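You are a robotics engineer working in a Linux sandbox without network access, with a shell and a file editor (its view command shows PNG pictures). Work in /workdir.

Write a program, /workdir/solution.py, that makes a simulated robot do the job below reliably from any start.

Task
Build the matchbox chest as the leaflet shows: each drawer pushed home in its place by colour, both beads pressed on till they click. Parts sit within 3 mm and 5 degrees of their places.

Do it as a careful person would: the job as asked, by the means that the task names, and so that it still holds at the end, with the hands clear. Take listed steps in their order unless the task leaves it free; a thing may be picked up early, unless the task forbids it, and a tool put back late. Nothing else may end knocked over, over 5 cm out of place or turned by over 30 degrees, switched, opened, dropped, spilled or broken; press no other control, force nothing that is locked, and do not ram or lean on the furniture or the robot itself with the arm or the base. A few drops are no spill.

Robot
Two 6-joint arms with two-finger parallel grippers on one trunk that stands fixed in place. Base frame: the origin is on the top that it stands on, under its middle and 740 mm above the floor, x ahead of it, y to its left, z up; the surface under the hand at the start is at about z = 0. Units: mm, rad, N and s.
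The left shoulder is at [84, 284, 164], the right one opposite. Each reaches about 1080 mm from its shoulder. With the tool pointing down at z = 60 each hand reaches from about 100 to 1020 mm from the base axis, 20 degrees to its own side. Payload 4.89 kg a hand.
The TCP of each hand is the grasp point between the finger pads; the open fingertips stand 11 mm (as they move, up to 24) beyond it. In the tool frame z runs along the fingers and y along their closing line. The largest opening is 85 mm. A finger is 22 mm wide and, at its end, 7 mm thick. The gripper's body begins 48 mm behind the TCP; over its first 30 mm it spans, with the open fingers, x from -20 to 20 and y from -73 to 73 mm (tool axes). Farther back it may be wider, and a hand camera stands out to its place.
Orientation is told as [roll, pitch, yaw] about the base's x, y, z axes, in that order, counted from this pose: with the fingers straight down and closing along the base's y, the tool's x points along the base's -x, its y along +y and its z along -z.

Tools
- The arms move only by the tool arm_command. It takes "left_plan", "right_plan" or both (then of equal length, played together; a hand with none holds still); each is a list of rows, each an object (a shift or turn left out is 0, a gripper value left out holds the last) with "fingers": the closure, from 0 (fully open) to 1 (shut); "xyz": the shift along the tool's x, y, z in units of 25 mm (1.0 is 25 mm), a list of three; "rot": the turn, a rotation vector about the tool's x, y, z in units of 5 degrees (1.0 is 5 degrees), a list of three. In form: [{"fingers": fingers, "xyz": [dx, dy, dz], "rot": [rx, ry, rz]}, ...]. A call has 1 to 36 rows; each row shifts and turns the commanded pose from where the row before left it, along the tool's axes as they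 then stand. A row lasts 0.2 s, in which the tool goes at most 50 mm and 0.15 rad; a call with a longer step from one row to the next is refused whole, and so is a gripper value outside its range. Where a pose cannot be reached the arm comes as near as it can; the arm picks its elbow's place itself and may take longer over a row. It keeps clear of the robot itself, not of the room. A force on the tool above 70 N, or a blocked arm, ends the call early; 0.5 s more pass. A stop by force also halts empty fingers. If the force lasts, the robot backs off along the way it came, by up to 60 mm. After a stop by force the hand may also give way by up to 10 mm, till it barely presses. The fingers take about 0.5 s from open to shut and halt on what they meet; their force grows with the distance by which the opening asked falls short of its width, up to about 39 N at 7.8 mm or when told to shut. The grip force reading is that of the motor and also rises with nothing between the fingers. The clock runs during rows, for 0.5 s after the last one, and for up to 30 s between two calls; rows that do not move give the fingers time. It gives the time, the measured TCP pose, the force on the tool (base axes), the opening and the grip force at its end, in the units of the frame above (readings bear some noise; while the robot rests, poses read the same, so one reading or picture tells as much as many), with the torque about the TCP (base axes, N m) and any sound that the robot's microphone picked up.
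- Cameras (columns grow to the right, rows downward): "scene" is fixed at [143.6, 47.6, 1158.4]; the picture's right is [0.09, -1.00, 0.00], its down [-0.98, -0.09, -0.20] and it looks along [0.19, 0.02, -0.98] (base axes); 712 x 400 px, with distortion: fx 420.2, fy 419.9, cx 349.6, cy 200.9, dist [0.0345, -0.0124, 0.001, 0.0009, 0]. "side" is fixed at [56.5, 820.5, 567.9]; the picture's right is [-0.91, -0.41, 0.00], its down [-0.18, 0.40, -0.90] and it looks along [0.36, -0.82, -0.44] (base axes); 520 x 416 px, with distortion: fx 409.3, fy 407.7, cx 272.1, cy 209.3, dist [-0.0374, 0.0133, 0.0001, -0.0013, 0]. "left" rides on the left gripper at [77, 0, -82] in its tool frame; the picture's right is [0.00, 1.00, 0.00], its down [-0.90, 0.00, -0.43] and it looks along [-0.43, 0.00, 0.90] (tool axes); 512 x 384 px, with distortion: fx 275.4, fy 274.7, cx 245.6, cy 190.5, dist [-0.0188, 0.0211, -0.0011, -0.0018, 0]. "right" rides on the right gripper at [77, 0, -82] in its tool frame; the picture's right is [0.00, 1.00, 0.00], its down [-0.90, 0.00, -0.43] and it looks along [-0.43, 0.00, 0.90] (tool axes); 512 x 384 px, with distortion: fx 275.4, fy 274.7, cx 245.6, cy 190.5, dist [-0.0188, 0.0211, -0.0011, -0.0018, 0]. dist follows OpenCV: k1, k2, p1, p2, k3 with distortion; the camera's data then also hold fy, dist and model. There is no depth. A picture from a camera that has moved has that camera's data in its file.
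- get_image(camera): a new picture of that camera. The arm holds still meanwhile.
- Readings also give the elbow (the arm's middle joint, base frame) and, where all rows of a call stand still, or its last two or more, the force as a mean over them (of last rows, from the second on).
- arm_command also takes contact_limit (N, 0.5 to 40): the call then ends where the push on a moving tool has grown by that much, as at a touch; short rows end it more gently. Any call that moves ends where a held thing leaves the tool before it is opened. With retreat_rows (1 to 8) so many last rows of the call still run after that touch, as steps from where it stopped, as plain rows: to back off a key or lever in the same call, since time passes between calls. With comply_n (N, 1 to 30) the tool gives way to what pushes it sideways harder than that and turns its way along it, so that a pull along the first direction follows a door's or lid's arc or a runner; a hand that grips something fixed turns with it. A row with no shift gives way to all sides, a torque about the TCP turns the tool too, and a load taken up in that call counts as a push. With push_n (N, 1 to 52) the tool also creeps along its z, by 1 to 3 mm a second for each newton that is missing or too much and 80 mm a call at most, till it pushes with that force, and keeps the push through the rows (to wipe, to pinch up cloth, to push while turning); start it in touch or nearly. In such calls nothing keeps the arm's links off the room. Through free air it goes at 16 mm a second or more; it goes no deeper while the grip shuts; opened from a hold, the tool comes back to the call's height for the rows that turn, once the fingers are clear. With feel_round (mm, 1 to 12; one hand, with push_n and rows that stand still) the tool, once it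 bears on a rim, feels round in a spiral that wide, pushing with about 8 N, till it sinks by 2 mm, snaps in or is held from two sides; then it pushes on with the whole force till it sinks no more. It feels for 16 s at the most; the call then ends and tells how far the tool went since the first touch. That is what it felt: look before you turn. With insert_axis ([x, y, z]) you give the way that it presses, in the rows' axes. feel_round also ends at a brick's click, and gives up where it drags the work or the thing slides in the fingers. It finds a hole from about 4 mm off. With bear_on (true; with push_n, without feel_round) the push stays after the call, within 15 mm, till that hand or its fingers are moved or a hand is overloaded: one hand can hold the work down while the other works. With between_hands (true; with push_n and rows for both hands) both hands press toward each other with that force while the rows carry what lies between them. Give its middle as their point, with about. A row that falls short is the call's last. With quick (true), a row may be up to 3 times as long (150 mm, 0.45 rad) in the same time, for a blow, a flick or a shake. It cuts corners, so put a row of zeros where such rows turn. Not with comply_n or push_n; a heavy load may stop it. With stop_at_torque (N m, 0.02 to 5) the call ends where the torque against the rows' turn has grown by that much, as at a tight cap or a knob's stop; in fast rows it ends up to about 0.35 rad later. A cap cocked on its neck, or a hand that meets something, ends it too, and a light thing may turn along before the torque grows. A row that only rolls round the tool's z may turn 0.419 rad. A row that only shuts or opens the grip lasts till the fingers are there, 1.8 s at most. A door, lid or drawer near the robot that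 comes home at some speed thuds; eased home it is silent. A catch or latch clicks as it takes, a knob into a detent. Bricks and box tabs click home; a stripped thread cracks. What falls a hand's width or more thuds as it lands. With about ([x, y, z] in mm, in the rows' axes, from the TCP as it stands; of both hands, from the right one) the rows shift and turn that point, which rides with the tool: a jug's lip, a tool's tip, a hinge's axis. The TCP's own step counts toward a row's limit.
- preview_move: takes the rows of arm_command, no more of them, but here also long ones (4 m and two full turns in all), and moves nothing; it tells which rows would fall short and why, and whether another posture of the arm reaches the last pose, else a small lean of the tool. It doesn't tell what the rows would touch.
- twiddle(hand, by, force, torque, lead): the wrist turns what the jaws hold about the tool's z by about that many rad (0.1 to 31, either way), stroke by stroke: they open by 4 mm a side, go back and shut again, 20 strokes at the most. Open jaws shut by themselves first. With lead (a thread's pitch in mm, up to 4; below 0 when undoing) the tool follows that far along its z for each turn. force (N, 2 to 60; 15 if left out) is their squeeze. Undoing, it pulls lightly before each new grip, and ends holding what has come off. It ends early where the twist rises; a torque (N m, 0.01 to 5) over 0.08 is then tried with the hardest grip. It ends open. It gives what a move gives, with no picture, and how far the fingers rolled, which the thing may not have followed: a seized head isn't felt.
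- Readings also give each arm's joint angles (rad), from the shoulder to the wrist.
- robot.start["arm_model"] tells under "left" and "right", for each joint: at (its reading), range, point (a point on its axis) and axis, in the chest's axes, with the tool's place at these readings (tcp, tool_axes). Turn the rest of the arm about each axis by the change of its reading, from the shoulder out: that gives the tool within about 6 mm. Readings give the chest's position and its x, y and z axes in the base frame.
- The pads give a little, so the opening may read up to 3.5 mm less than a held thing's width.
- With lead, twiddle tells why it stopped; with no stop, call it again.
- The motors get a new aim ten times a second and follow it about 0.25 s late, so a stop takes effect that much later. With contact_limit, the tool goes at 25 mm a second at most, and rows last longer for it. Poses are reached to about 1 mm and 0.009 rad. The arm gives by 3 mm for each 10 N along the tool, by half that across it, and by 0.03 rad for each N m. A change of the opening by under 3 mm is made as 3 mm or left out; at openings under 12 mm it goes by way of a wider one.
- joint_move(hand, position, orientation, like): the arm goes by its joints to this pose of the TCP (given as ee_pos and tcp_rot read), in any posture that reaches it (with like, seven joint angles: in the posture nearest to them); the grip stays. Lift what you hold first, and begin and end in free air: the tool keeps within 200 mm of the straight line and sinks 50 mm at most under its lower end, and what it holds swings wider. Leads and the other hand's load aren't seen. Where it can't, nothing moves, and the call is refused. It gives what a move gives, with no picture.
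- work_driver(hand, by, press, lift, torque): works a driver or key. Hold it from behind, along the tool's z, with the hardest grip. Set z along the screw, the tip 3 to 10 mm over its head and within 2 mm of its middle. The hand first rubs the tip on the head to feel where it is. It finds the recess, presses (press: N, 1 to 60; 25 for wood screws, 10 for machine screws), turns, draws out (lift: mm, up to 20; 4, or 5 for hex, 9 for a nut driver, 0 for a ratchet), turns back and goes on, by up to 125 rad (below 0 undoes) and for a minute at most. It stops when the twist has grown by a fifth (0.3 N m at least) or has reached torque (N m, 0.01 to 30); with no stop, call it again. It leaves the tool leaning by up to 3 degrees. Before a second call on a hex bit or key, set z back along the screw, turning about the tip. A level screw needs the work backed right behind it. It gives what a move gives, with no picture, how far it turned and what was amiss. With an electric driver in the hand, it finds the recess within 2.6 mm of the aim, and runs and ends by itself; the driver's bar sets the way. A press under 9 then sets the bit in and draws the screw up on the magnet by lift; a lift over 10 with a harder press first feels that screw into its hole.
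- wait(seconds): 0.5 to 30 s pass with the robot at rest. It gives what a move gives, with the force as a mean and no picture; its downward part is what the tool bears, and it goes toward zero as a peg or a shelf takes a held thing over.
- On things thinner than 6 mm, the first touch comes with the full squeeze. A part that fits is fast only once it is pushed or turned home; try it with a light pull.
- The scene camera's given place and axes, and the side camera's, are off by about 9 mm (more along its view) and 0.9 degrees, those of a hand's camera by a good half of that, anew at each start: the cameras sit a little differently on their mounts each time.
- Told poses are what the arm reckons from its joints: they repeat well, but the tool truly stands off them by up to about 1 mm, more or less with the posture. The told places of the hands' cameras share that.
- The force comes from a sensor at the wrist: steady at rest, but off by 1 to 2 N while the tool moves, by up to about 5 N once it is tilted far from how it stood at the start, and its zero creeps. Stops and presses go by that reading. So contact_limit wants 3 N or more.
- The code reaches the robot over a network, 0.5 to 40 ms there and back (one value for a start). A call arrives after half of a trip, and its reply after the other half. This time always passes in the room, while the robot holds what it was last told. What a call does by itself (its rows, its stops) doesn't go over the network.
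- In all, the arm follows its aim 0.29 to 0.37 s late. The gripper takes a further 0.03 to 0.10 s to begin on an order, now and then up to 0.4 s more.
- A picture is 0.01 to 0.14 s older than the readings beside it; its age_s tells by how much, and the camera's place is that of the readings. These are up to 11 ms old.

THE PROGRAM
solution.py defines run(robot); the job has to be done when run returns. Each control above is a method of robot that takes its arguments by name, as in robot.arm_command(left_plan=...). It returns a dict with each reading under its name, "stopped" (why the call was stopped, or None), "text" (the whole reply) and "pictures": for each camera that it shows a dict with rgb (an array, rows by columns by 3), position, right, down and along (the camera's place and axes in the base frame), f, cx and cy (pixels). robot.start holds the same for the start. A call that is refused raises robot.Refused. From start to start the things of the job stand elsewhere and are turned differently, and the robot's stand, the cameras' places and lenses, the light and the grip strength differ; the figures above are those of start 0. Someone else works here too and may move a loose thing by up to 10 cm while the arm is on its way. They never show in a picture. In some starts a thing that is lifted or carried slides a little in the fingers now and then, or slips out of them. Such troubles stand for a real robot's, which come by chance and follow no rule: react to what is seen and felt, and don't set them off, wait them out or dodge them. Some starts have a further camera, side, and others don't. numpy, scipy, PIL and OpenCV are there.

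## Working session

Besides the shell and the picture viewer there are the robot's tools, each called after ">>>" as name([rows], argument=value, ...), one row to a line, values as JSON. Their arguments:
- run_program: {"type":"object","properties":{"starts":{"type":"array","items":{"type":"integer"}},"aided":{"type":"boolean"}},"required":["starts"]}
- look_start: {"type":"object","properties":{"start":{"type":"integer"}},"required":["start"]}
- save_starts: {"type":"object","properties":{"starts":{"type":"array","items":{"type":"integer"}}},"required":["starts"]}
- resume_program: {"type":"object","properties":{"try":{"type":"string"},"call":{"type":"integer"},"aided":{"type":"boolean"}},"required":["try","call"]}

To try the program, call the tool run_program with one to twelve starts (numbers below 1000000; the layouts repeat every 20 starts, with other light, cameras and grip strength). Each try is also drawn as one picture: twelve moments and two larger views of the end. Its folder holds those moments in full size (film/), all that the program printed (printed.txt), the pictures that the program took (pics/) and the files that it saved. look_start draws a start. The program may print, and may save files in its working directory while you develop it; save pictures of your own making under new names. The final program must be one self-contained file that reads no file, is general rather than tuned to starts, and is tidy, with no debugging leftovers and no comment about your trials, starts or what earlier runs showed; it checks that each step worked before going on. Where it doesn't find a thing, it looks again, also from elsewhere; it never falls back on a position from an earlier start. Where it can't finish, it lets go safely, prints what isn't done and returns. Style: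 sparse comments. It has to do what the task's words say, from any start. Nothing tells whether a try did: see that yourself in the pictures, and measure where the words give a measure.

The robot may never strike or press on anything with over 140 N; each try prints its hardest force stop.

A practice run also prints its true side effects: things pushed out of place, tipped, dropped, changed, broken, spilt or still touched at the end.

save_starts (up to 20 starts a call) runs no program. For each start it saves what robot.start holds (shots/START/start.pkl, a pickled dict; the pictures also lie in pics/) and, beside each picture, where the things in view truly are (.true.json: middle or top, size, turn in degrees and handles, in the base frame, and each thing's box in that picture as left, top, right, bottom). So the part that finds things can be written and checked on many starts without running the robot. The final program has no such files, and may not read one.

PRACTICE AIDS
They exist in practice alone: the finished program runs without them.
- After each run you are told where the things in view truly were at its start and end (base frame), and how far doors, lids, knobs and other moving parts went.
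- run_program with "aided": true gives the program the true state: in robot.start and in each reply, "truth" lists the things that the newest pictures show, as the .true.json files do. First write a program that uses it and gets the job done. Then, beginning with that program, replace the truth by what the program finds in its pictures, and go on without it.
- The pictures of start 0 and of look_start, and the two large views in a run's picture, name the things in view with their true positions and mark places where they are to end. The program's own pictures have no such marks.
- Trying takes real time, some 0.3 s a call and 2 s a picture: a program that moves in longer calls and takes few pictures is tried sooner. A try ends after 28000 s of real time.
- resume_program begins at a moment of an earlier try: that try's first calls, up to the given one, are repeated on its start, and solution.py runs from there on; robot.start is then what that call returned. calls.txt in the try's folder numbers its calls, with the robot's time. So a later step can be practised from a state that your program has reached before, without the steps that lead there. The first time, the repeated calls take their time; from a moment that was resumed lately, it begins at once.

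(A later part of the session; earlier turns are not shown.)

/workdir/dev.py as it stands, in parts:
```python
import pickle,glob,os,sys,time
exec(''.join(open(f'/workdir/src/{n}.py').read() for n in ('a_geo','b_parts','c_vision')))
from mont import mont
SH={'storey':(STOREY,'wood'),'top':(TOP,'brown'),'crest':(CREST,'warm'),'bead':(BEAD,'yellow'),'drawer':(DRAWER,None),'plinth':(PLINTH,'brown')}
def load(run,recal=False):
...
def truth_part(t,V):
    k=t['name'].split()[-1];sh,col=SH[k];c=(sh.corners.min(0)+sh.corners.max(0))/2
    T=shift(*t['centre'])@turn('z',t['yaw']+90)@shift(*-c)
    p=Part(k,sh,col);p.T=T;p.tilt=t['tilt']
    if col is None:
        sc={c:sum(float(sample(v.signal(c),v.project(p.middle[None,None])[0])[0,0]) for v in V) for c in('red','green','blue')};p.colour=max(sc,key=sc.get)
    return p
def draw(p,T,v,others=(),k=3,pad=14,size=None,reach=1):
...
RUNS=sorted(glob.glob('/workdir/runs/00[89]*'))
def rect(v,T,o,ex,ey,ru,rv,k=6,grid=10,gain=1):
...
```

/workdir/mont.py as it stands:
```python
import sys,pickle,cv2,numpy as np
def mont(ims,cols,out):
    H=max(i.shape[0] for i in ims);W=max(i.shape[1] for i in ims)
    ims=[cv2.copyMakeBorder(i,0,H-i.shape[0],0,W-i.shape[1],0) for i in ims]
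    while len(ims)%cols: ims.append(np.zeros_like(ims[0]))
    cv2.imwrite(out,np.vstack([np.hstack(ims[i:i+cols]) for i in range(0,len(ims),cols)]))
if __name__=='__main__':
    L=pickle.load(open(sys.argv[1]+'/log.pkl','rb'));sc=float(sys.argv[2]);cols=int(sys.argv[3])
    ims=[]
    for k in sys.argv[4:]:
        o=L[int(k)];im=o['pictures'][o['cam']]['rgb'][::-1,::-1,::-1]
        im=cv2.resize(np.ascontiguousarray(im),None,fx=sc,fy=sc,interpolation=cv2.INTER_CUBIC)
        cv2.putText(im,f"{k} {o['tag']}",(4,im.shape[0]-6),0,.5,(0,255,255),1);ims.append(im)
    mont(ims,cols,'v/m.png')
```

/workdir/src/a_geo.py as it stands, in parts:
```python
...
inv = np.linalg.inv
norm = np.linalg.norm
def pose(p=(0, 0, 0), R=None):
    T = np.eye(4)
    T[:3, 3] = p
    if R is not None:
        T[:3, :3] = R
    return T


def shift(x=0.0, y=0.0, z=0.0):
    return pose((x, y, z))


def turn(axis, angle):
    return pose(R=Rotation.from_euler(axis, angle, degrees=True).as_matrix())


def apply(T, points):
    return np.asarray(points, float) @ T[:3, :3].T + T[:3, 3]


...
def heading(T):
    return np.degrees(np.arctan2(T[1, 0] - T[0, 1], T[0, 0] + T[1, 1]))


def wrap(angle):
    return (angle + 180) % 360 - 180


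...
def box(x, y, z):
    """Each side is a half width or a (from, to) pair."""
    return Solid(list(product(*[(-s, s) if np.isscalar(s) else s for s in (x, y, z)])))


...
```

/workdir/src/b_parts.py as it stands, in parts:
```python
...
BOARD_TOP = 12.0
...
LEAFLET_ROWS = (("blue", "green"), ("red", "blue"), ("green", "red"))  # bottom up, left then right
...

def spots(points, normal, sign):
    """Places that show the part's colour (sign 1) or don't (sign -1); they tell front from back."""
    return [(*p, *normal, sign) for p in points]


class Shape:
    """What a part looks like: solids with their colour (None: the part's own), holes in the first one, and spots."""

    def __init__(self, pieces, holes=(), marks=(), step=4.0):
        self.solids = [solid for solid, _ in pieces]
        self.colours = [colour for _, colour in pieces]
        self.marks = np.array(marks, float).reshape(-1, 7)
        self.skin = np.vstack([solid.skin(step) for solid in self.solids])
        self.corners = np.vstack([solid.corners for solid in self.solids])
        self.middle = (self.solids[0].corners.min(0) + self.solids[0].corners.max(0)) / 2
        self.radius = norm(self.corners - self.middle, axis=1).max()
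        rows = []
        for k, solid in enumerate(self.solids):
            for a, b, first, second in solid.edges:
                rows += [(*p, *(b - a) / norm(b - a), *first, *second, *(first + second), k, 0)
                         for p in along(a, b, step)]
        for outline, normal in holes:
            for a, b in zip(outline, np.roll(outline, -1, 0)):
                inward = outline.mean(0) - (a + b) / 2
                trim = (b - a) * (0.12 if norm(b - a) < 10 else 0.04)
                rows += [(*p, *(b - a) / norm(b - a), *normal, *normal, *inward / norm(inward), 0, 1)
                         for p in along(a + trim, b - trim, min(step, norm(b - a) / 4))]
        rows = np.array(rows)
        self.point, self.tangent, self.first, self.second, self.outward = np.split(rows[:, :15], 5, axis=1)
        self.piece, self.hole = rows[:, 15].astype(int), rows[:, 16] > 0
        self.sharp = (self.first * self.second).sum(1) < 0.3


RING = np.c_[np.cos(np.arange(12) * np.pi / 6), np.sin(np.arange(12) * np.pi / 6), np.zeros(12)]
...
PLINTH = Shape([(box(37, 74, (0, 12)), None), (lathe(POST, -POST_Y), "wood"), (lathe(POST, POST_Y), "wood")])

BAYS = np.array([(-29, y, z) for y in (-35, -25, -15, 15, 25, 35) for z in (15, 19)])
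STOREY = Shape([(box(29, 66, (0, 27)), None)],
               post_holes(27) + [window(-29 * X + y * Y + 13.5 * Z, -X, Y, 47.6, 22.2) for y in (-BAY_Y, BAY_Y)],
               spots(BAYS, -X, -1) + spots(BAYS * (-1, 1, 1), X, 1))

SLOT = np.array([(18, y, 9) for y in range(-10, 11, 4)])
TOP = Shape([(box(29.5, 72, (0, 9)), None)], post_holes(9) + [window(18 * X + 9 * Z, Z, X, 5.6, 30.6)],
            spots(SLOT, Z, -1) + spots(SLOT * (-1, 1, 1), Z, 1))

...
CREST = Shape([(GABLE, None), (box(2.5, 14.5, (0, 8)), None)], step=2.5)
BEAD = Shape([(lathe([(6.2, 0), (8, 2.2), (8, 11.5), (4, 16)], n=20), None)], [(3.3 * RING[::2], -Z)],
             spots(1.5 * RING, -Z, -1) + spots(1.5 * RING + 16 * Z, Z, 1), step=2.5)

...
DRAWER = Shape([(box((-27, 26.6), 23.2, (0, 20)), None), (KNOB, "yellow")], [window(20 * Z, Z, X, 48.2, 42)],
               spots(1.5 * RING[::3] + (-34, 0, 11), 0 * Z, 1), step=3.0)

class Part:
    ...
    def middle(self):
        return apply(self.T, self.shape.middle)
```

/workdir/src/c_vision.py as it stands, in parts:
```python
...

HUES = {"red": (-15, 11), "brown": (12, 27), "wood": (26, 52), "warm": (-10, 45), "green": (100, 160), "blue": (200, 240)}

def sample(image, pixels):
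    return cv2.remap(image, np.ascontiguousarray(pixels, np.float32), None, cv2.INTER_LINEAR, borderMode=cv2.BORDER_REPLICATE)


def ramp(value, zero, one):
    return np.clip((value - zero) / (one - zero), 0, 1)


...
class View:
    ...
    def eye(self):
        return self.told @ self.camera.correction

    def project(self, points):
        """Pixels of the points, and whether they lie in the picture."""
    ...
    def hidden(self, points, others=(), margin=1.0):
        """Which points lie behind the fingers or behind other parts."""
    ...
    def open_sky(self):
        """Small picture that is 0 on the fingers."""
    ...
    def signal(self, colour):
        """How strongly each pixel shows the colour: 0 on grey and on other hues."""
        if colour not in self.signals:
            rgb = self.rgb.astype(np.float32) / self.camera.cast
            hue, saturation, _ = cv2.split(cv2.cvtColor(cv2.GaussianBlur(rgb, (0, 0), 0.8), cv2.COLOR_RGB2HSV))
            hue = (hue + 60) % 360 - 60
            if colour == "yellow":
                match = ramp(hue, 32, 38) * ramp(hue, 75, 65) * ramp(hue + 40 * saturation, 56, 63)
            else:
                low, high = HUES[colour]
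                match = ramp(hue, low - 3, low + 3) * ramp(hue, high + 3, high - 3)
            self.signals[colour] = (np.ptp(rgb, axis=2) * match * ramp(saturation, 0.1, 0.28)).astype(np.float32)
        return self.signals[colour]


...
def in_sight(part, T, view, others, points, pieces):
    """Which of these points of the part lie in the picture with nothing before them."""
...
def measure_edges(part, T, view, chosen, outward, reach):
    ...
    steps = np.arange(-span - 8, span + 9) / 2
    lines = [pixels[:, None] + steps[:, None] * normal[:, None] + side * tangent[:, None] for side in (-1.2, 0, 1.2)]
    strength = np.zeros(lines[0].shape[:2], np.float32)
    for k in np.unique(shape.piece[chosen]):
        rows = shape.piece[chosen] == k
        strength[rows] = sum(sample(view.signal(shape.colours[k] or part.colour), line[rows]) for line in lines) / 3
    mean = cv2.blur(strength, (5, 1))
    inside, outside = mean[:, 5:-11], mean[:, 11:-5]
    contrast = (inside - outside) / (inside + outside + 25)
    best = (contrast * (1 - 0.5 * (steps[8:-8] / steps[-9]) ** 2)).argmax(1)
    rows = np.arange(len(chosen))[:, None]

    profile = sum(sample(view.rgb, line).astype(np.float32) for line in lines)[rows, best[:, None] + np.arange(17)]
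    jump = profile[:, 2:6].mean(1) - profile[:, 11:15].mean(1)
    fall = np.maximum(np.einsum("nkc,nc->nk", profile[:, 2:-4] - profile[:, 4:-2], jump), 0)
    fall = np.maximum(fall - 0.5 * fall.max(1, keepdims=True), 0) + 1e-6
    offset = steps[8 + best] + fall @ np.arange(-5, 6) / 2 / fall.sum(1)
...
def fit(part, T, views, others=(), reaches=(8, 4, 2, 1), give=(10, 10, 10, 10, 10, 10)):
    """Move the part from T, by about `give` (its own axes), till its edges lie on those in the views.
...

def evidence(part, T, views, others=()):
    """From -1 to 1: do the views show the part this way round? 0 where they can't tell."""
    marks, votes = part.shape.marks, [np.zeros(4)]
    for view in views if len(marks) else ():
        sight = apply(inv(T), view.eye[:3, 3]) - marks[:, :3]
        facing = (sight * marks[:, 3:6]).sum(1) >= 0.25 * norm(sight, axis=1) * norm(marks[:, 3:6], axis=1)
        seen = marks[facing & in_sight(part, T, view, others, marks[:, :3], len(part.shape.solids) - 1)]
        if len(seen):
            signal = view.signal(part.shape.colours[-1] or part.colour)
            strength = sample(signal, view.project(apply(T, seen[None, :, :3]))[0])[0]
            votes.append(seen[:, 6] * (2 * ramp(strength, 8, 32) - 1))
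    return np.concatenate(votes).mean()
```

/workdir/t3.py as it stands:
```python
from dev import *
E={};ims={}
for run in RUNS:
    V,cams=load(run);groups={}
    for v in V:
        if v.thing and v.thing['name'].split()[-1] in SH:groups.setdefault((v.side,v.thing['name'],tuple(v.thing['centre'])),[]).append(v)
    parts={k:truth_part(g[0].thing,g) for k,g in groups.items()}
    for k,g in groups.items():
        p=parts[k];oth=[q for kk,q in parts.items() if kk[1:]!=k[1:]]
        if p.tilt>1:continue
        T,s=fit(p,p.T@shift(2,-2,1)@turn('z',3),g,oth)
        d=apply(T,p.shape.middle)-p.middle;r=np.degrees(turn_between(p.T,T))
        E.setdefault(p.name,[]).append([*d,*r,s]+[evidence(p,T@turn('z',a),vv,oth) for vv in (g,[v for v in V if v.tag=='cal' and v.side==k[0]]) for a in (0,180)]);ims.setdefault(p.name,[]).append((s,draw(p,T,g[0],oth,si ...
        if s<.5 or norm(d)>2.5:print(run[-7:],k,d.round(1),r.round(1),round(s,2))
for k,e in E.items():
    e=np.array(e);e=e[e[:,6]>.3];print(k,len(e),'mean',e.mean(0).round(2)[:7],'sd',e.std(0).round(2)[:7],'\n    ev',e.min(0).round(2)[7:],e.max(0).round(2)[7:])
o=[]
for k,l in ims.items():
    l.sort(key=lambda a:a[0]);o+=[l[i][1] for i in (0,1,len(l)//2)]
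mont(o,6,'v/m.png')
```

```bash
cd /workdir; cat > t5.py <<'E'
from dev import *
ims=[];ims2=[]
for run in RUNS:
    V,cams=load(run);groups={}
    for v in V:
        if v.thing and v.thing['name'].split()[-1] in SH:groups.setdefault((v.side,v.thing['name'],tuple(v.thing['centre'])),[]).append(v)
    for k,g in groups.items():
        if 'storey' in k[1]:
            p=truth_part(g[0].thing,g);T,s=fit(p,p.T,g);out={1:[],-1:[]};lum={1:[],-1:[]}
            for v in g+[v for v in V if v.tag=='cal' and v.side=='left']:
                m=STOREY.marks;si=apply(inv(T),v.eye[:3,3])-m[:,:3];ok=((si*m[:,3:6]).sum(1)>.25*norm(si,axis=1))&in_sight(p,T,v,(),m[:,:3],0)
                px=v.project(apply(T,m[None,:,:3]))[0]
                for sg in(1,-1):out[sg]+=list(sample(v.signal('wood'),px)[0][ok&(m[:,6]==sg)]);lum[sg]+=list(sample(v.rgb,px)[0][ok&(m[:,6]==sg),0])
            print(run[-7:],k[2],g[0].thing['yaw'],round(s,2),round(evidence(p,T,g),2),[(len(out[a]),np.percentile(out[a]or[0],[10,50,90]).round(),np.percentile(lum[a]or[0],[10,50,90]).round()) for a in(1,-1)])
            if evidence(p,T,g)<0.2 and len(ims)<6:ims+=[draw(p,T,g[0],size=330),draw(p,T,g[2],size=330)]
        if k[2] in[(389.0, -362.0, 22.0),(451.0, -397.0, 22.0)]:
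            p=truth_part(g[0].thing,g);T,s=fit(p,p.T,g);ims2+=[draw(p,T,v,size=300) for v in g]
mont(ims2+ims,6,'v/m.png')
E
python3 t5.py | sed 's/array//g'
```

```text
start12 (423.0, -27.0, 26.0) -91.0 0.84 -0.22 [(0, ([0., 0., 0.]), ([0., 0., 0.])), (70, ([ 0., 25., 51.]), ([ 6., 34., 80.]))]
start12 (326.0, 75.0, 26.0) -90.0 0.74 0.44 [(12, ([38., 42., 47.]), ([65., 72., 82.])), (24, ([ 0.,  1., 28.]), ([ 3., 13., 38.]))]
start12 (148.0, 117.0, 22.0) -133.0 0.79 0.75 [(58, ([55., 63., 70.]), ([109., 124., 158.])), (0, ([0., 0., 0.]), ([0., 0., 0.]))]
_start3 (474.0, 75.0, 26.0) -90.0 0.87 -0.61 [(0, ([0., 0., 0.]), ([0., 0., 0.])), (138, ([ 0., 25., 48.]), ([ 3., 36., 97.]))]
_start3 (351.0, 59.0, 26.0) 163.0 0.76 0.86 [(72, ([55., 62., 73.]), ([ 95., 118., 140.])), (17, ([ 0.,  0., 14.]), ([ 7., 10., 23.]))]
_start3 (190.0, 107.0, 22.0) -152.0 0.79 0.83 [(64, ([63., 73., 79.]), ([111., 138., 155.])), (7, ([0., 0., 5.]), ([ 6.,  6., 10.]))]
start10 (474.0, 75.0, 26.0) -90.0 0.89 -0.31 [(0, ([0., 0., 0.]), ([0., 0., 0.])), (126, ([ 0., 22., 39.]), ([ 3., 27., 64.]))]
start10 (376.0, 75.0, 26.0) -90.0 0.82 0.36 [(12, ([32., 35., 43.]), ([43., 50., 66.])), (56, ([ 0., 23., 32.]), ([ 3., 28., 41.]))]
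start10 (203.0, 112.0, 23.0) -34.0 0.06 -0.54 [(18, ([ 0.,  0., 63.]), ([ 47.,  77., 139.])), (14, ([ 0., 85., 89.]), ([ 89., 164., 200.]))]
start15 (474.0, 75.0, 26.0) -90.0 0.91 -0.75 [(0, ([0., 0., 0.]), ([0., 0., 0.])), (141, ([ 0., 32., 45.]), ([ 4., 41., 73.]))]
start15 (376.0, 75.0, 26.0) -90.0 0.82 0.02 [(12, ([36., 39., 44.]), ([53., 60., 68.])), (60, ([ 0., 34., 45.]), ([12., 47., 64.]))]
start15 (190.0, 220.0, 14.0) 89.0 0.64 -0.35 [(0, ([0., 0., 0.]), ([0., 0., 0.])), (12, ([24., 26., 27.]), ([35., 42., 47.]))]
start17 (474.0, 125.0, 26.0) -90.0 0.77 -0.46 [(0, ([0., 0., 0.]), ([0., 0., 0.])), (116, ([ 0., 37., 47.]), ([12., 52., 78.]))]
start17 (384.0, 123.0, 26.0) 86.0 0.76 0.64 [(48, ([34., 45., 56.]), ([ 58.,  76., 103.])), (12, ([ 0., 11., 22.]), ([11., 19., 30.]))]
start17 (228.0, 77.0, 26.0) -67.0 0.73 0.14 [(20, ([37., 43., 46.]), ([65., 70., 85.])), (12, ([19., 34., 37.]), ([32., 44., 50.]))]
_start5 (424.0, 175.0, 26.0) -90.0 0.76 -0.26 [(0, ([0., 0., 0.]), ([0., 0., 0.])), (80, ([ 0., 23., 48.]), ([  5.,  29., 108.]))]
_start5 (326.0, 175.0, 26.0) -90.0 0.8 0.39 [(12, ([29., 32., 36.]), ([41., 44., 50.])), (18, ([ 0.,  7., 29.]), ([10., 18., 37.]))]
_start5 (121.0, 89.0, 20.0) 16.0 0.66 0.02 [(12, ([31., 35., 40.]), ([46., 56., 70.])), (41, ([ 3., 36., 45.]), ([25., 49., 65.]))]
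_start7 (474.0, 125.0, 26.0) -90.0 0.83 -0.15 [(0, ([0., 0., 0.]), ([0., 0., 0.])), (104, ([ 0., 32., 41.]), ([ 8., 42., 69.]))]
_start7 (386.0, 114.0, 26.0) 77.0 0.78 0.15 [(48, ([26., 35., 41.]), ([41., 58., 70.])), (12, ([23., 28., 31.]), ([27., 40., 54.]))]
_start7 (218.0, 127.0, 25.0) -163.0 0.83 0.84 [(54, ([59., 66., 71.]), ([111., 129., 146.])), (9, ([0., 0., 0.]), ([ 7.,  9., 12.]))]
_start9 (474.0, 75.0, 26.0) -90.0 0.94 -0.43 [(0, ([0., 0., 0.]), ([0., 0., 0.])), (131, ([ 0., 23., 35.]), ([ 2., 32., 62.]))]
_start9 (376.0, 75.0, 26.0) -90.0 0.86 0.13 [(12, ([25., 29., 31.]), ([35., 42., 52.])), (56, ([ 0., 24., 28.]), ([ 2., 32., 47.]))]
_start9 (174.0, 66.0, 20.0) -5.0 0.78 0.12 [(26, ([24., 33., 49.]), ([38., 51., 94.])), (35, ([ 0., 22., 33.]), ([ 5., 29., 50.]))]
```

View /workdir/v/m.png

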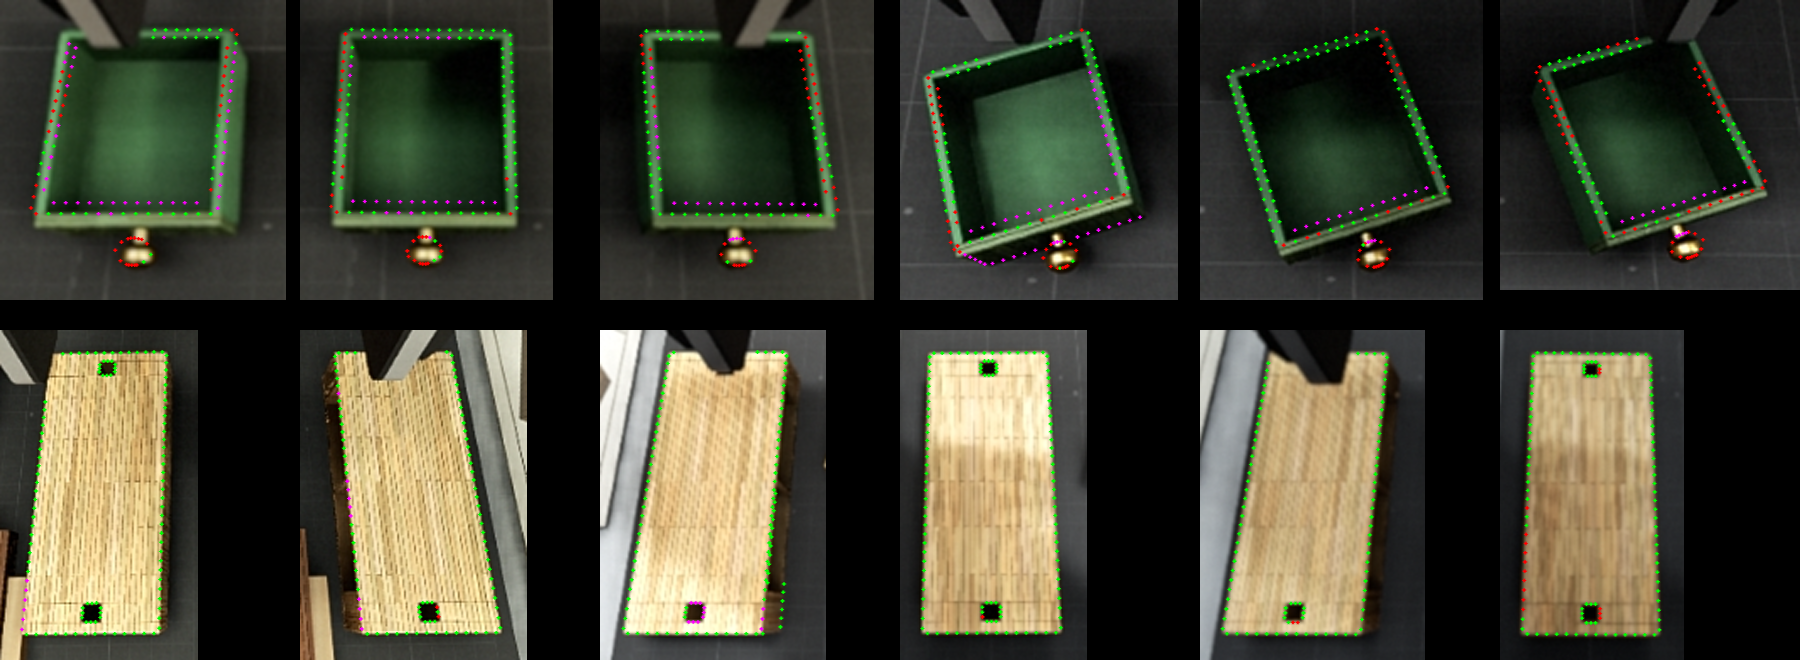

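```bash
cd /workdir; python3 - <<'E'
s=open('src/b_parts.py').read()
a=s.index('def spots');b=s.index('class Shape:')
s=s[:a]+'''def cues(dark, light, normal, mirror=None):
    """Pairs of places, one darker than the other, that tell front from back; mirrored, they look alike."""
    rows = np.array([(*a, *b, *normal, 1) for a, b in zip(*np.broadcast_arrays(dark, light))], float)
    return rows if mirror is None else np.vstack([rows, rows * (*mirror, *mirror, *mirror, -1)])


'''+s[b:]
s=s.replace("holes in the first one, and spots.","holes in the first one, and cues.")
s=s.replace("marks=(), step","cues=(), step").replace("self.marks = np.array(marks, float).reshape(-1, 7)","self.cues = np.reshape(cues, (-1, 10))")
s=s.replace("BAYS = np.array([(-29, y, z) for y in (-35, -25, -15, 15, 25, 35) for z in (15, 19)])","BAYS = np.array([(-29, y, 20.5) for y in (-43, -37, -31, -19, -13, -7, 7, 13, 19, 31, 37, 43)])")
s=s.replace("spots(BAYS, -X, -1) + spots(BAYS * (-1, 1, 1), X, 1))","cues(BAYS, np.sign(BAYS) * (29, 57, 19), -X, (-1, 1, 1)))")
s=s.replace("spots(SLOT, Z, -1) + spots(SLOT * (-1, 1, 1), Z, 1))","cues(SLOT, SLOT - 8 * X, Z, (-1, 1, 1)))")
s=s.replace("spots(1.5 * RING, -Z, -1) + spots(1.5 * RING + 16 * Z, Z, 1), step=2.5)","np.vstack([cues(RING, 4.8 * RING, -Z), cues(RING + 16 * Z, 3.5 * RING + 16 * Z, Z) * ([1] * 9 + [-1])]), 2.5)")
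s=s.replace("spots(1.5 * RING[::3] + (-34, 0, 11), 0 * Z, 1), step=3.0)","cues([(-34, y, 11) for y in (-16, -13, 13, 16)], 1.2 * RING[::3] + (-34, 0, 11), 0 * Z), 3.0)")
open('src/b_parts.py','w').write(s)
s=open('src/c_vision.py').read()
s=s.replace('"green": (100, 160), "blue": (200, 240)','"green": (80, 165), "blue": (195, 250)').replace('"wood": (26, 52)','"wood": (26, 64)')
s=s.replace("(np.ptp(rgb, axis=2) * match * ramp(saturation, 0.1, 0.28))","(rgb.max(2) * match * ramp(saturation, 0.07, 0.2))")
s=s.replace("(inside + outside + 25)","(inside + outside + 35)")
a=s.index('def evidence')
s=s[:a]+'''def cues_in_sight(part, T, view, others):
    cues, piece = part.shape.cues, len(part.shape.solids) - 1
    sight = apply(inv(T), view.eye[:3, 3]) - cues[:, :3]
    facing = (sight * cues[:, 6:9]).sum(1) >= 0.45 * norm(sight, axis=1) * norm(cues[:, 6:9], axis=1)
    return cues[facing & in_sight(part, T, view, others, cues[:, :3], piece) & in_sight(part, T, view, others, cues[:, 3:6], piece)]


def evidence(part, T, views, others=()):
    """From -1 to 1: do the views show the part this way round? 0 where they can't tell."""
    votes = [np.zeros(6)]
    for view in views:
        seen = cues_in_sight(part, T, view, others)
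        if len(seen):
            signal = view.signal(part.shape.colours[-1] or part.colour)
            dark, light = sample(signal, view.project(apply(T, [seen[:, :3], seen[:, 3:6]]))[0]) + 10
            votes.append(seen[:, 9] * (2 * ramp(dark / light, 0.85, 0.55) - 1))
    return np.concatenate(votes).mean()
'''
open('src/c_vision.py','w').write(s)
E
cat > t5.py <<'E'
from dev import *
R=[]
for run in RUNS:
    V,cams=load(run);groups={}
    for v in V:
        if v.thing and v.thing['name'].split()[-1] in SH:groups.setdefault((v.side,v.thing['name'],tuple(v.thing['centre'])),[]).append(v)
    parts={k:truth_part(g[0].thing,g) for k,g in groups.items()}
    for k,g in groups.items():
        if 'storey' in k[1]:
            p=parts[k];p.T,s=fit(p,p.T,g);oth=[q for q in parts.values() if q is not p]
            if s<.5:continue
            for v in V:
                if v.side!='left':continue
                c=cues_in_sight(p,p.T,v,oth)
                if len(c)>3:
                    d,l=sample(v.signal('wood'),v.project(apply(p.T,[c[:,:3],c[:,3:6]]))[0])+10
                    si=apply(inv(p.T),v.eye[:3,3])-c[0,:3];R.append((c[0,9],si@c[0,6:9]/norm(si),np.median(d/l),np.median(l)))
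            print(round(evidence(p,p.T,[v for v in V if v.side=='left' and v.tag=='cal'],oth),2),end=' ')
R=np.array(R);print()
for sg in(1,-1):
    for lo,hi in((.45,.55),(.55,.65),(.65,1)):
        r=R[(R[:,0]==sg)&(R[:,1]>lo)&(R[:,1]<=hi)];print(sg,lo,len(r),np.percentile(r[:,2],[0,10,50,90,100]).round(2),np.percentile(r[:,3],[0,10,50,90]).round())
E
python3 t5.py; python3 t3.py
```

```text
0.64 0.58 0.79 0.87 0.79 0.8 0.83 0.67 0.86 0.67 0.0 0.54 0.67 0.0 0.11 0.0 0.62 0.79 0.57 0.77 0.82 0.67 0.67 
1 0.45 19 [0.1  0.11 0.18 0.51 0.82] [53. 55. 75. 93.]
1 0.55 20 [0.1  0.12 0.14 0.2  0.42] [51. 56. 75. 95.]
1 0.65 20 [0.09 0.1  0.12 0.16 0.37] [ 64.  69.  83. 108.]
-1 0.45 12 [0.79 0.84 0.97 1.16 1.18] [ 52.  73.  96. 145.]
-1 0.55 6 [0.56 0.68 0.92 1.41 1.55] [ 52.  56.  99. 138.]
-1 0.65 8 [0.87 0.88 0.94 1.02 1.05] [123. 129. 141. 153.]
start17 ('right', 'matchbox drawer', (395.0, -430.0, 22.0)) [2.4 1.5 1. ] [0. 0. 3.] 0.0
drawer 46 mean [ 0.23  0.08 -0.22 -0.12  0.07 -0.01  0.8 ] sd [0.48 0.54 0.38 0.32 0.35 0.25 0.04] 
    ev [ 0.34 -0.67 -0.39 -0.89] [ 0.67 -0.44  0.89 -0.54]
bead 12 mean [ 0.45  0.11 -0.15 -0.31  1.16  3.28  0.82] sd [0.48 0.51 0.59 4.17 3.94 1.09 0.06] 
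    ev [0.29 0.29 0.61 0.61] [0.86 0.86 0.96 0.96]
plinth 16 mean [ 0.02  0.07  0.22  0.09  0.28 -0.01  0.69] sd [0.61 0.49 0.45 0.2  0.33 0.09 0.02] 
    ev [0. 0. 0. 0.] [0. 0. 0. 0.]
storey 18 mean [ 0.36  0.2  -0.09  0.02 -0.25  0.07  0.87] sd [0.42 0.31 0.44 0.14 0.4  0.17 0.07] 
    ev [ 0.    0.    0.   -0.87] [0.   0.   0.87 0.  ]
top 6 mean [ 0.24  0.23 -0.4   0.06  0.01  0.09  0.86] sd [0.31 0.34 0.44 0.08 0.27 0.31 0.04] 
    ev [ 0.79 -0.86  0.85 -0.93] [ 0.86 -0.79  0.93 -0.85]
crest 8 mean [ 0.03  0.11  0.51 -0.13  0.42 -0.2   0.65] sd [0.36 0.36 0.33 0.48 0.22 0.12 0.06] 
    ev [0. 0. 0. 0.] [0. 0. 0. 0.]
```

```bash
cd /workdir; python3 - <<'E'
s=open('src/c_vision.py').read()
s=s.replace("ramp(dark / light, 0.85, 0.55)","ramp(dark / light, 0.75, 0.45)")
s+='''

def plan_view(colour, views, cells):
    """For each cell, the share of the views in which it shows the colour."""
    votes, seen = np.zeros((2, *cells.shape[:2]), np.float32)
    for view in views:
        pixels, inside = view.project(cells)
        inside &= sample(view.open_sky(), pixels / 8) > 0.99
        votes += inside * ramp(sample(view.signal(colour), pixels), 12, 35)
        seen += inside
    return votes / np.maximum(seen, 1.5)


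def footprints(share, outline, cell):
    """Cells and turns at which the outline matches the plan view, the best first."""
    size = int((norm(outline, axis=1).max() + 10) / cell)
    grid = np.stack(np.mgrid[-size:size + 1, -size:size + 1], -1) * cell
    planes = ConvexHull(outline).equations
    yaws = np.arange(0, 180, 6 if size * cell > 30 else 180)
    matches = []
    for yaw in yaws:
        distance = (grid @ turn("z", yaw)[:2, :2] @ planes[:, :2].T + planes[:, 2]).max(-1)
        body, rim = distance < 0.5, (distance > 3) & (distance < 9)
        matches.append(cv2.filter2D(share, -1, body / body.sum() - 0.7 * rim / rim.sum(), borderType=cv2.BORDER_CONSTANT))
    best, which = np.max(matches, 0), np.argmax(matches, 0)
    peaks = np.argwhere((best == cv2.dilate(best, np.ones((13, 13)))) & (best > 0.3))
    return [(i, j, yaws[which[i, j]]) for i, j in sorted(peaks, key=lambda p: -best[tuple(p)])]
'''
open('src/c_vision.py','w').write(s)
s=open('src/b_parts.py').read()
s=s.replace("def __init__(self, pieces, holes=(), cues=(), step=4.0):","def __init__(self, pieces, holes=(), cues=(), step=4.0, rests=None):")
s=s.replace("        self.cues = np.reshape(cues, (-1, 10))\n","        self.cues = np.reshape(cues, (-1, 10))\n        self.rests = rests or box_rests(180)\n")
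s=s.replace("class Shape:",'''def box_rests(spin):
    """The ways in which a box can lie, in groups of like footprint, upright first."""
    return [[turn("z", yaw) @ turn(axis, tip) for tip in tips for yaw in range(0, 360, spin)]
            for axis, tips in (("x", (0, 180)), ("y", (90, -90)), ("x", (90, -90)))]


class Shape:''')
s=s.replace("* ([1] * 9 + [-1])]), 2.5)","* ([1] * 9 + [-1])]), 2.5,\n             [[turn(\"x\", 0), turn(\"x\", 180)] + [turn(\"yz\", (tip, yaw)) for tip in (90, 139) for yaw in range(0, 360, 40)]])")
s=s.replace("0 * Z), 3.0)","0 * Z), 3.0, box_rests(90))")
open('src/b_parts.py','w').write(s)
s=open('dev.py').read().replace("'c_vision')","'c_vision','d_world')");open('dev.py','w').write(s)
E
cat > src/d_world.py <<'E'


# ---------------------------------------------------------------- what stands where

BOARD = box((-165, 135), 420, (-BOARD_TOP, 0))  # about the plinth
FOUND = 0.5


class World:
    def __init__(self):
        self.plinth = Part("plinth", PLINTH, "brown")
        self.storeys = [Part("storey", STOREY, "wood") for _ in LEAFLET_ROWS]
        self.top = Part("top", TOP, "brown")
        self.crest = Part("crest", CREST, "warm")
        self.beads = [Part("bead", BEAD, "yellow") for _ in range(2)]
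        self.drawers = [Part(f"{colour} drawer", DRAWER, colour) for row in LEAFLET_ROWS for colour in row]
        self.parts = [self.plinth, *self.storeys, self.top, *self.drawers, *self.beads, self.crest]
        self.board = None

    def others(self, part=None):
        return [other for other in self.parts if other is not part and other.T is not None]

    def covered(self, part, points, margin=0.0):
        """Which points lie over or under the part's body."""
        level = np.concatenate([points[..., :2], np.full_like(points[..., :1], part.middle[2])], -1)
        return part.shape.solids[0].distance(apply(inv(part.T), level)) < margin

    def ground(self, points, others):
        """Height of what a thing would rest on at these points."""
        if self.board is None:
            return np.full(points.shape[:-1], BOARD_TOP)
        level = apply(inv(self.board), points) * (1, 1, 0) - Z
        height = BOARD_TOP * (BOARD.distance(level) < 0)
        for other in others:
            if other.shape in (PLINTH, STOREY, TOP):
                top = apply(other.T, other.shape.solids[0].corners)[:, 2].max()
                height = np.maximum(height, top * self.covered(other, points, -4))
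        return height

    def rest(self, shape, xy, turned, others=()):
        """Pose of the shape when it lies at xy, turned so; over a step it tips."""
        T = shift(*xy) @ turned @ shift(*-shape.middle)
        points = apply(T, shape.skin)
        ground = self.ground(points, others)
        lift, tip = (ground - points[:, 2]).max(), np.zeros(3)
        if np.ptp(ground) > 0 and shape is not BEAD:
            levers = np.c_[np.ones(len(points)), points[:, :2] - xy]
            lift, a, b = linprog([1, 0, 0], -levers, points[:, 2] - ground, bounds=[(None, None), (-.4, .4), (-.4, .4)]).x
            tip = np.array([b, -a, 0])
        return pose((*xy, lift), Rotation.from_rotvec(tip).as_matrix()) @ turned @ shift(*-shape.middle)

    def orient(self, part, xy, turns, views):
        """Try the part at xy in each of the turns; give the best score and its pose."""
        others = self.others(part)
        spot = np.array([[*xy, self.ground(np.array([*xy, 0.0]), others) + 10]])
        views = [v for v in views if v.project(spot)[1][0] and not v.hidden(spot)[0]]
        views = sorted(views, key=lambda v: norm(v.eye[:3, 3] - spot))[:7]
        trials = []
        for turned in turns:
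            T, share = fit(part, self.rest(part.shape, xy, turned, others), views, others, (7, 3, 1.5), (8, 8, 3, 5, 5, 10))
            trials.append((share + 0.2 * evidence(part, T, views, others) + 0.02 * T[2, 2], T))
        return max(trials, key=lambda trial: trial[0])

    def find(self, part, views, rests=None):
        """Search the views for the part; sets its pose, or None."""
        part.T, cell, others = None, 2.5, self.others(part)
        cells = np.stack(np.meshgrid(np.arange(70, 560, cell), np.arange(-660, 520, cell), 0, indexing="ij"), -1)[:, :, 0]
        ground = self.ground(cells, others)
        free = np.ones(ground.shape, bool)
        for other in others:
            if part.colour in (other.colour, "warm"):
                free &= ~self.covered(other, cells, 4)
        for turns in part.shape.rests[:rests]:
            body = apply(turns[0], part.shape.solids[0].corners - part.shape.middle)
            cells[..., 2] = ground + np.ptp(body[:, 2]) * (0.4 if part.shape is CREST else 0.6)
            share = plan_view(part.colour, views, cells) * free
            for i, j, yaw in footprints(share, body[:, :2], cell)[:3]:
                score, T = self.orient(part, cells[i, j, :2], [turn("z", yaw) @ turned for turned in turns], views)
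                if score > FOUND and all(norm(apply(T, part.shape.middle) - other.middle) > 12 for other in others):
                    part.T = T
                    return True
        return False
E
cat > t6.py <<'E'
from dev import *
import pickle
for run in RUNS[int(sys.argv[1])::2]:
    V,cams=load(run);W=World();C=[v for v in V if v.tag=='cal'];t0=time.time();sc=[]
    oo=W.orient
    def orient(*a):
        r=oo(*a);sc.append(round(r[0],2));return r
    W.orient=orient
    things={}
    for v in V:
        if v.thing:things[tuple(v.thing['centre'])]=v.thing
    out=[]
    for p in W.parts:
        sc.clear()
        ok=W.find(p,[v for v in C if (v.side=='right')==(p.shape in(DRAWER,BEAD))])
        if p is W.plinth:W.board=shift(*p.T[:2,3],12)@turn('z',heading(p.T))
        if not ok:out.append(f'{p.name} MISSING {sc}');continue
        c=apply(p.T,(p.shape.corners.min(0)+p.shape.corners.max(0))/2)
        t=min([t for t in things.values() if t['name'].split()[-1]==p.name.split()[-1]],key=lambda t:norm(c-t['centre']))
        tilt=np.degrees(np.arccos(p.T[2,2]));dy=wrap(heading(p.T)-90-t['yaw']) if p.shape is not BEAD else 0
        bad=norm(c-t['centre'])>2 or abs(dy)>2 or abs(tilt-t['tilt'])>(3 if p.shape is not BEAD else 15) or len(sc)>1
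        out.append(f"{p.name[:3]} {sc[-1]}"+(f" !! {sc} {(c-t['centre']).round(1)} dy {dy:.0f} tilt {tilt:.0f}/{t['tilt']}" if bad else ''))
    print(run[-7:],round(time.time()-t0),' | '.join(out).replace('np.float64',''),flush=True)
E
export OMP_NUM_THREADS=1 OPENBLAS_NUM_THREADS=1; python3 t6.py 0 & python3 t6.py 1; wait
```

```text
start12 10 pli 0.68 !! [(0.68)] [0.2 0.4 0.1] dy -180 tilt 0/0 | sto 0.95 | sto 0.98 | sto 1.02 !! [(1.02)] [ 0.5  0.6 -0.3] dy 23 tilt 179/0 | top 1.05 | blu 0.89 | gre 0.86 !! [(0.86)] [0.2 0.  0.3] dy 161 tilt 177/0 | red 0.7 !! [(0.7)] [-0.2  0.7 -1.4] dy -162 tilt 179/0 | blu 0.86 !! [(0.86)] [-0.  -0.4 -0. ] dy -86 tilt 178/0 | gre 0.82 !! [(0.82)] [-0.8 -0.2 -0.6] dy 52 tilt 179/0 | red 0.8 !! [(0.8)] [-1.1  0.8  0.7] dy -118 tilt 177/0 | bea 1.02 | bea 0.95 !! [(0.95)] [-0.2  0.   1.1] dy 0 tilt 3/139 | crest MISSING [(0.24), (0.24), (0.5), (0.22), (0.14), (0.21), (0.25), (0.11), (0.12)]
_start3 11 pli 0.65 | sto 0.96 | sto 1.04 | sto 0.92 !! [(0.92)] [-0.3 -0.2 -0.5] dy 5 tilt 179/0 | top 1.07 | blu 0.91 | gre 0.82 !! [(0.82)] [-0.3 -0.2 -0.1] dy -17 tilt 179/0 | red 0.76 !! [(0.76)] [ 0.2 -0.4  1.2] dy 147 tilt 178/0 | blu 0.91 | gre 0.94 !! [(0.94)] [ 0.5  0.5 -0.1] dy 167 tilt 179/0 | red 0.81 !! [(0.81)] [ 0.2  0.5 -0.5] dy -130 tilt 178/0 | bea 1.06 | bea 0.99 | crest MISSING [(0.34), (0.31), (0.38), (0.18), (0.14), (0.24), (0.19), (0.11), (0.21)]
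start10 11 pli 0.63 !! [(0.63)] [0.2 0.  0.4] dy 180 tilt 1/0 | sto 0.9 | sto 0.84 !! [(0.84)] [0.5 0.2 0.3] dy 20 tilt 178/0 | sto 0.95 !! [(0.95)] [0.5 0.4 0. ] dy 16 tilt 178/0 | top 1.02 | blu 0.85 !! [(0.85)] [0.5 1.9 0.2] dy -170 tilt 180/0 | gre 0.88 !! [(0.88)] [ 0.2  1.1 -0.5] dy 106 tilt 179/0 | red 0.72 !! [(0.72)] [-0.3  0.7 -0.4] dy -165 tilt 158/21 | blu 0.85 | gre 0.83 | red 0.6 !! [(0.6)] [ 0.9  0.8 -0.4] dy 91 tilt 178/0 | bea 1.02 | bea 0.94 | crest MISSING [(0.34), (0.29), (0.38), (0.22), (0.25), (0.17), (0.22), (0.21), (0.22)]
start15 11 pli 0.65 | sto 0.96 | sto 0.95 !! [(0.95)] [1.3 0.6 0.6] dy 37 tilt 179/0 | sto 0.96 !! [(0.96)] [1.2 0.8 0.3] dy 28 tilt 179/0 | top 1.07 | blu 0.87 | gre 0.88 | red 0.9 | blu 0.84 !! [(0.84)] [-0.   0.5 -0.3] dy -144 tilt 180/0 | gre 0.89 | red 0.75 !! [(0.75)] [ 0.2  0.4 -0.8] dy 46 tilt 180/0 | bea 1.12 | bea 1.0 | crest MISSING [(0.4), (0.35), (0.29), (0.21), (0.28), (0.28), (0.2), (0.16), (0.2)]
_start5 10 pli 0.65 !! [(0.65)] [-0.6 -0.5 -0.2] dy -180 tilt 0/0 | sto 0.6 !! [(0.6)] [ 2.   0.7 -2.1] dy 179 tilt 176/6 | sto 0.86 !! [(0.86)] [-0.5 -0.4 -0.2] dy -180 tilt 1/0 | sto 0.93 !! [(0.93)] [-0.3 -0.2 -0.7] dy 7 tilt 179/0 | top 1.01 | blu 0.81 !! [(0.81)] [0.2 0.1 0.4] dy -53 tilt 180/0 | gre 0.89 | red 0.75 !! [(0.75)] [-0.1 -0.8  0.6] dy -177 tilt 177/0 | blu 0.86 !! [(0.86)] [-0.2 -0.6 -0.1] dy -141 tilt 179/0 | gre 0.87 !! [(0.87)] [-0.1 -0.9  0.1] dy -71 tilt 179/0 | red 0.85 !! [(0.85)] [-0.4  0.5  0.7] dy -30 tilt 178/0 | bea 1.12 | bea 1.02 | crest MISSING [(0.35), (0.35), (0.32), (0.21), (0.13), (0.29), (0.19), (0.12), (0.11)]
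start17 11 pli 0.64 !! [(0.64)] [0.5 0.1 0.5] dy 180 tilt 0/0 | sto 0.93 | sto 0.83 | sto 1.0 | top 0.85 | blu 0.97 | gre 0.89 | red 0.92 | blu 0.93 | gre 0.9 | red 0.73 !! [(0.73)] [ 0.9 -0.6 -1. ] dy 6 tilt 180/0 | bea 1.08 | bea 1.09 | crest MISSING [(0.36), (0.4), (0.24), (0.21), (0.22), (0.24), (0.25), (0.17), (0.19)]
_start9 11 pli 0.67 | sto 1.01 !! [(1.01)] [ 0.5  0.1 -0.5] dy 10 tilt 179/0 | sto 1.01 !! [(1.01)] [ 0.7  0.1 -0.3] dy -168 tilt 174/6 | sto 0.96 !! [(0.96)] [ 0.5  0.1 -0.5] dy -4 tilt 179/0 | top 1.04 | blu 0.93 | gre 0.91 | red 0.88 !! [(0.88)] [ 1.1  0.4 -1. ] dy -43 tilt 179/0 | blu 0.84 !! [(0.84)] [ 1.2  0.5 -0.7] dy -150 tilt 179/0 | gre 0.76 !! [(0.76)] [0.6 0.5 0.4] dy 17 tilt 180/0 | red 0.77 !! [(0.77)] [ 1.4 -0.5 -1.6] dy -73 tilt 179/0 | bea 0.95 | bea 0.97 !! [(0.97)] [-0.5  0.9  0.1] dy 0 tilt 7/90 | crest MISSING [(0.32), (0.34), (0.16), (0.24), (0.25), (0.26), (0.33), (0.16), (0.19)]
_start7 11 pli 0.64 | sto 0.96 | sto 0.91 !! [(0.91)] [-0.1  0.  -0.5] dy 24 tilt 178/0 | sto 0.97 | top 0.94 | blu 0.97 | gre 0.95 | red 0.72 !! [(0.72)] [ 0.2 -1.4 -0.9] dy 124 tilt 179/0 | blu 0.91 | gre 0.89 | red 0.79 | bea 1.05 | bea 1.11 | crest MISSING [(0.37), (0.36), (0.14), (0.24), (0.25), (0.08), (0.14), (0.18), (0.22)]
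```

```bash
cd /workdir; cat > t7.py <<'E'
from dev import *
ims=[]
STAND=Shape([(box(9,22,(0,8)),None)])
for run in RUNS[:8]:
    V,cams=load(run);C=[v for v in V if v.tag=='cal' and v.side=='left'];g=[v for v in V if v.tag=='crest']
    p=truth_part(g[0].thing,g);st=Part('s',STAND,'wood');st.T=shift(*p.T[:2,3],12)
    C=[v for v in C if v.project(p.middle[None])[1][0]]
    o=[]
    for vs in (C,g):
        for oth in((),[st]):
            T,s=fit(p,p.T,vs,oth);o.append((round(float(s),2),(apply(T,CREST.middle)-p.middle).round(1)))
    print(len(C),o)
    if len(ims)<12: ims+=[draw(p,T,v,[st],size=300) for v in C[:4]+g[:2]]
    if run==RUNS[1]:
        r=rect(g[1],p.T,(0,0,7),Y,X,(-40,40),(-20,20),k=4);ims.append(r)
mont(ims,6,'v/m.png')
E
python3 t7.py | sed 's/array//g'
```

```text
6 [(0.61, ([-0. ,  1.1,  0.9])), (0.61, ([-0. ,  1.1,  0.9])), (0.67, ([-0.3,  0.6,  0.9])), (0.67, ([-0.3,  0.6,  0.9]))]
7 [(0.53, ([-0.4, -0.7,  1.3])), (0.53, ([-0.4, -0.7,  1.3])), (0.67, ([-0.2, -0.3,  0. ])), (0.67, ([-0.2, -0.3,  0. ]))]
7 [(0.49, ([0.5, 0.5, 0.4])), (0.49, ([0.5, 0.5, 0.4])), (0.62, ([0.1, 0.4, 0.9])), (0.62, ([0.1, 0.4, 0.9]))]
7 [(0.5, ([ 1.1,  1.6, -0.1])), (0.5, ([ 1.1,  1.6, -0.1])), (0.67, ([0.9, 0.4, 0.8])), (0.67, ([0.9, 0.4, 0.8]))]
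5 [(0.51, ([ 0.5,  0.6, -0.5])), (0.51, ([ 0.5,  0.6, -0.5])), (0.57, ([ 0.3,  0.7, -0.1])), (0.57, ([ 0.3,  0.7, -0.1]))]
3 [(0.58, ([-0.3, -0.2,  2.7])), (0.58, ([-0.3, -0.2,  2.7])), (0.61, ([-0.4, -0.3,  0.6])), (0.61, ([-0.4, -0.3,  0.6]))]
5 [(0.49, ([-0.2,  0.3,  1.5])), (0.49, ([-0.2,  0.3,  1.5])), (0.6, ([-0.1, -0.3,  0.2])), (0.6, ([-0.1, -0.3,  0.2]))]
7 [(0.56, ([ 0.5,  0.8, -0.6])), (0.56, ([ 0.5,  0.8, -0.6])), (0.78, ([0. , 0. , 0.6])), (0.78, ([0. , 0. , 0.6]))]
```

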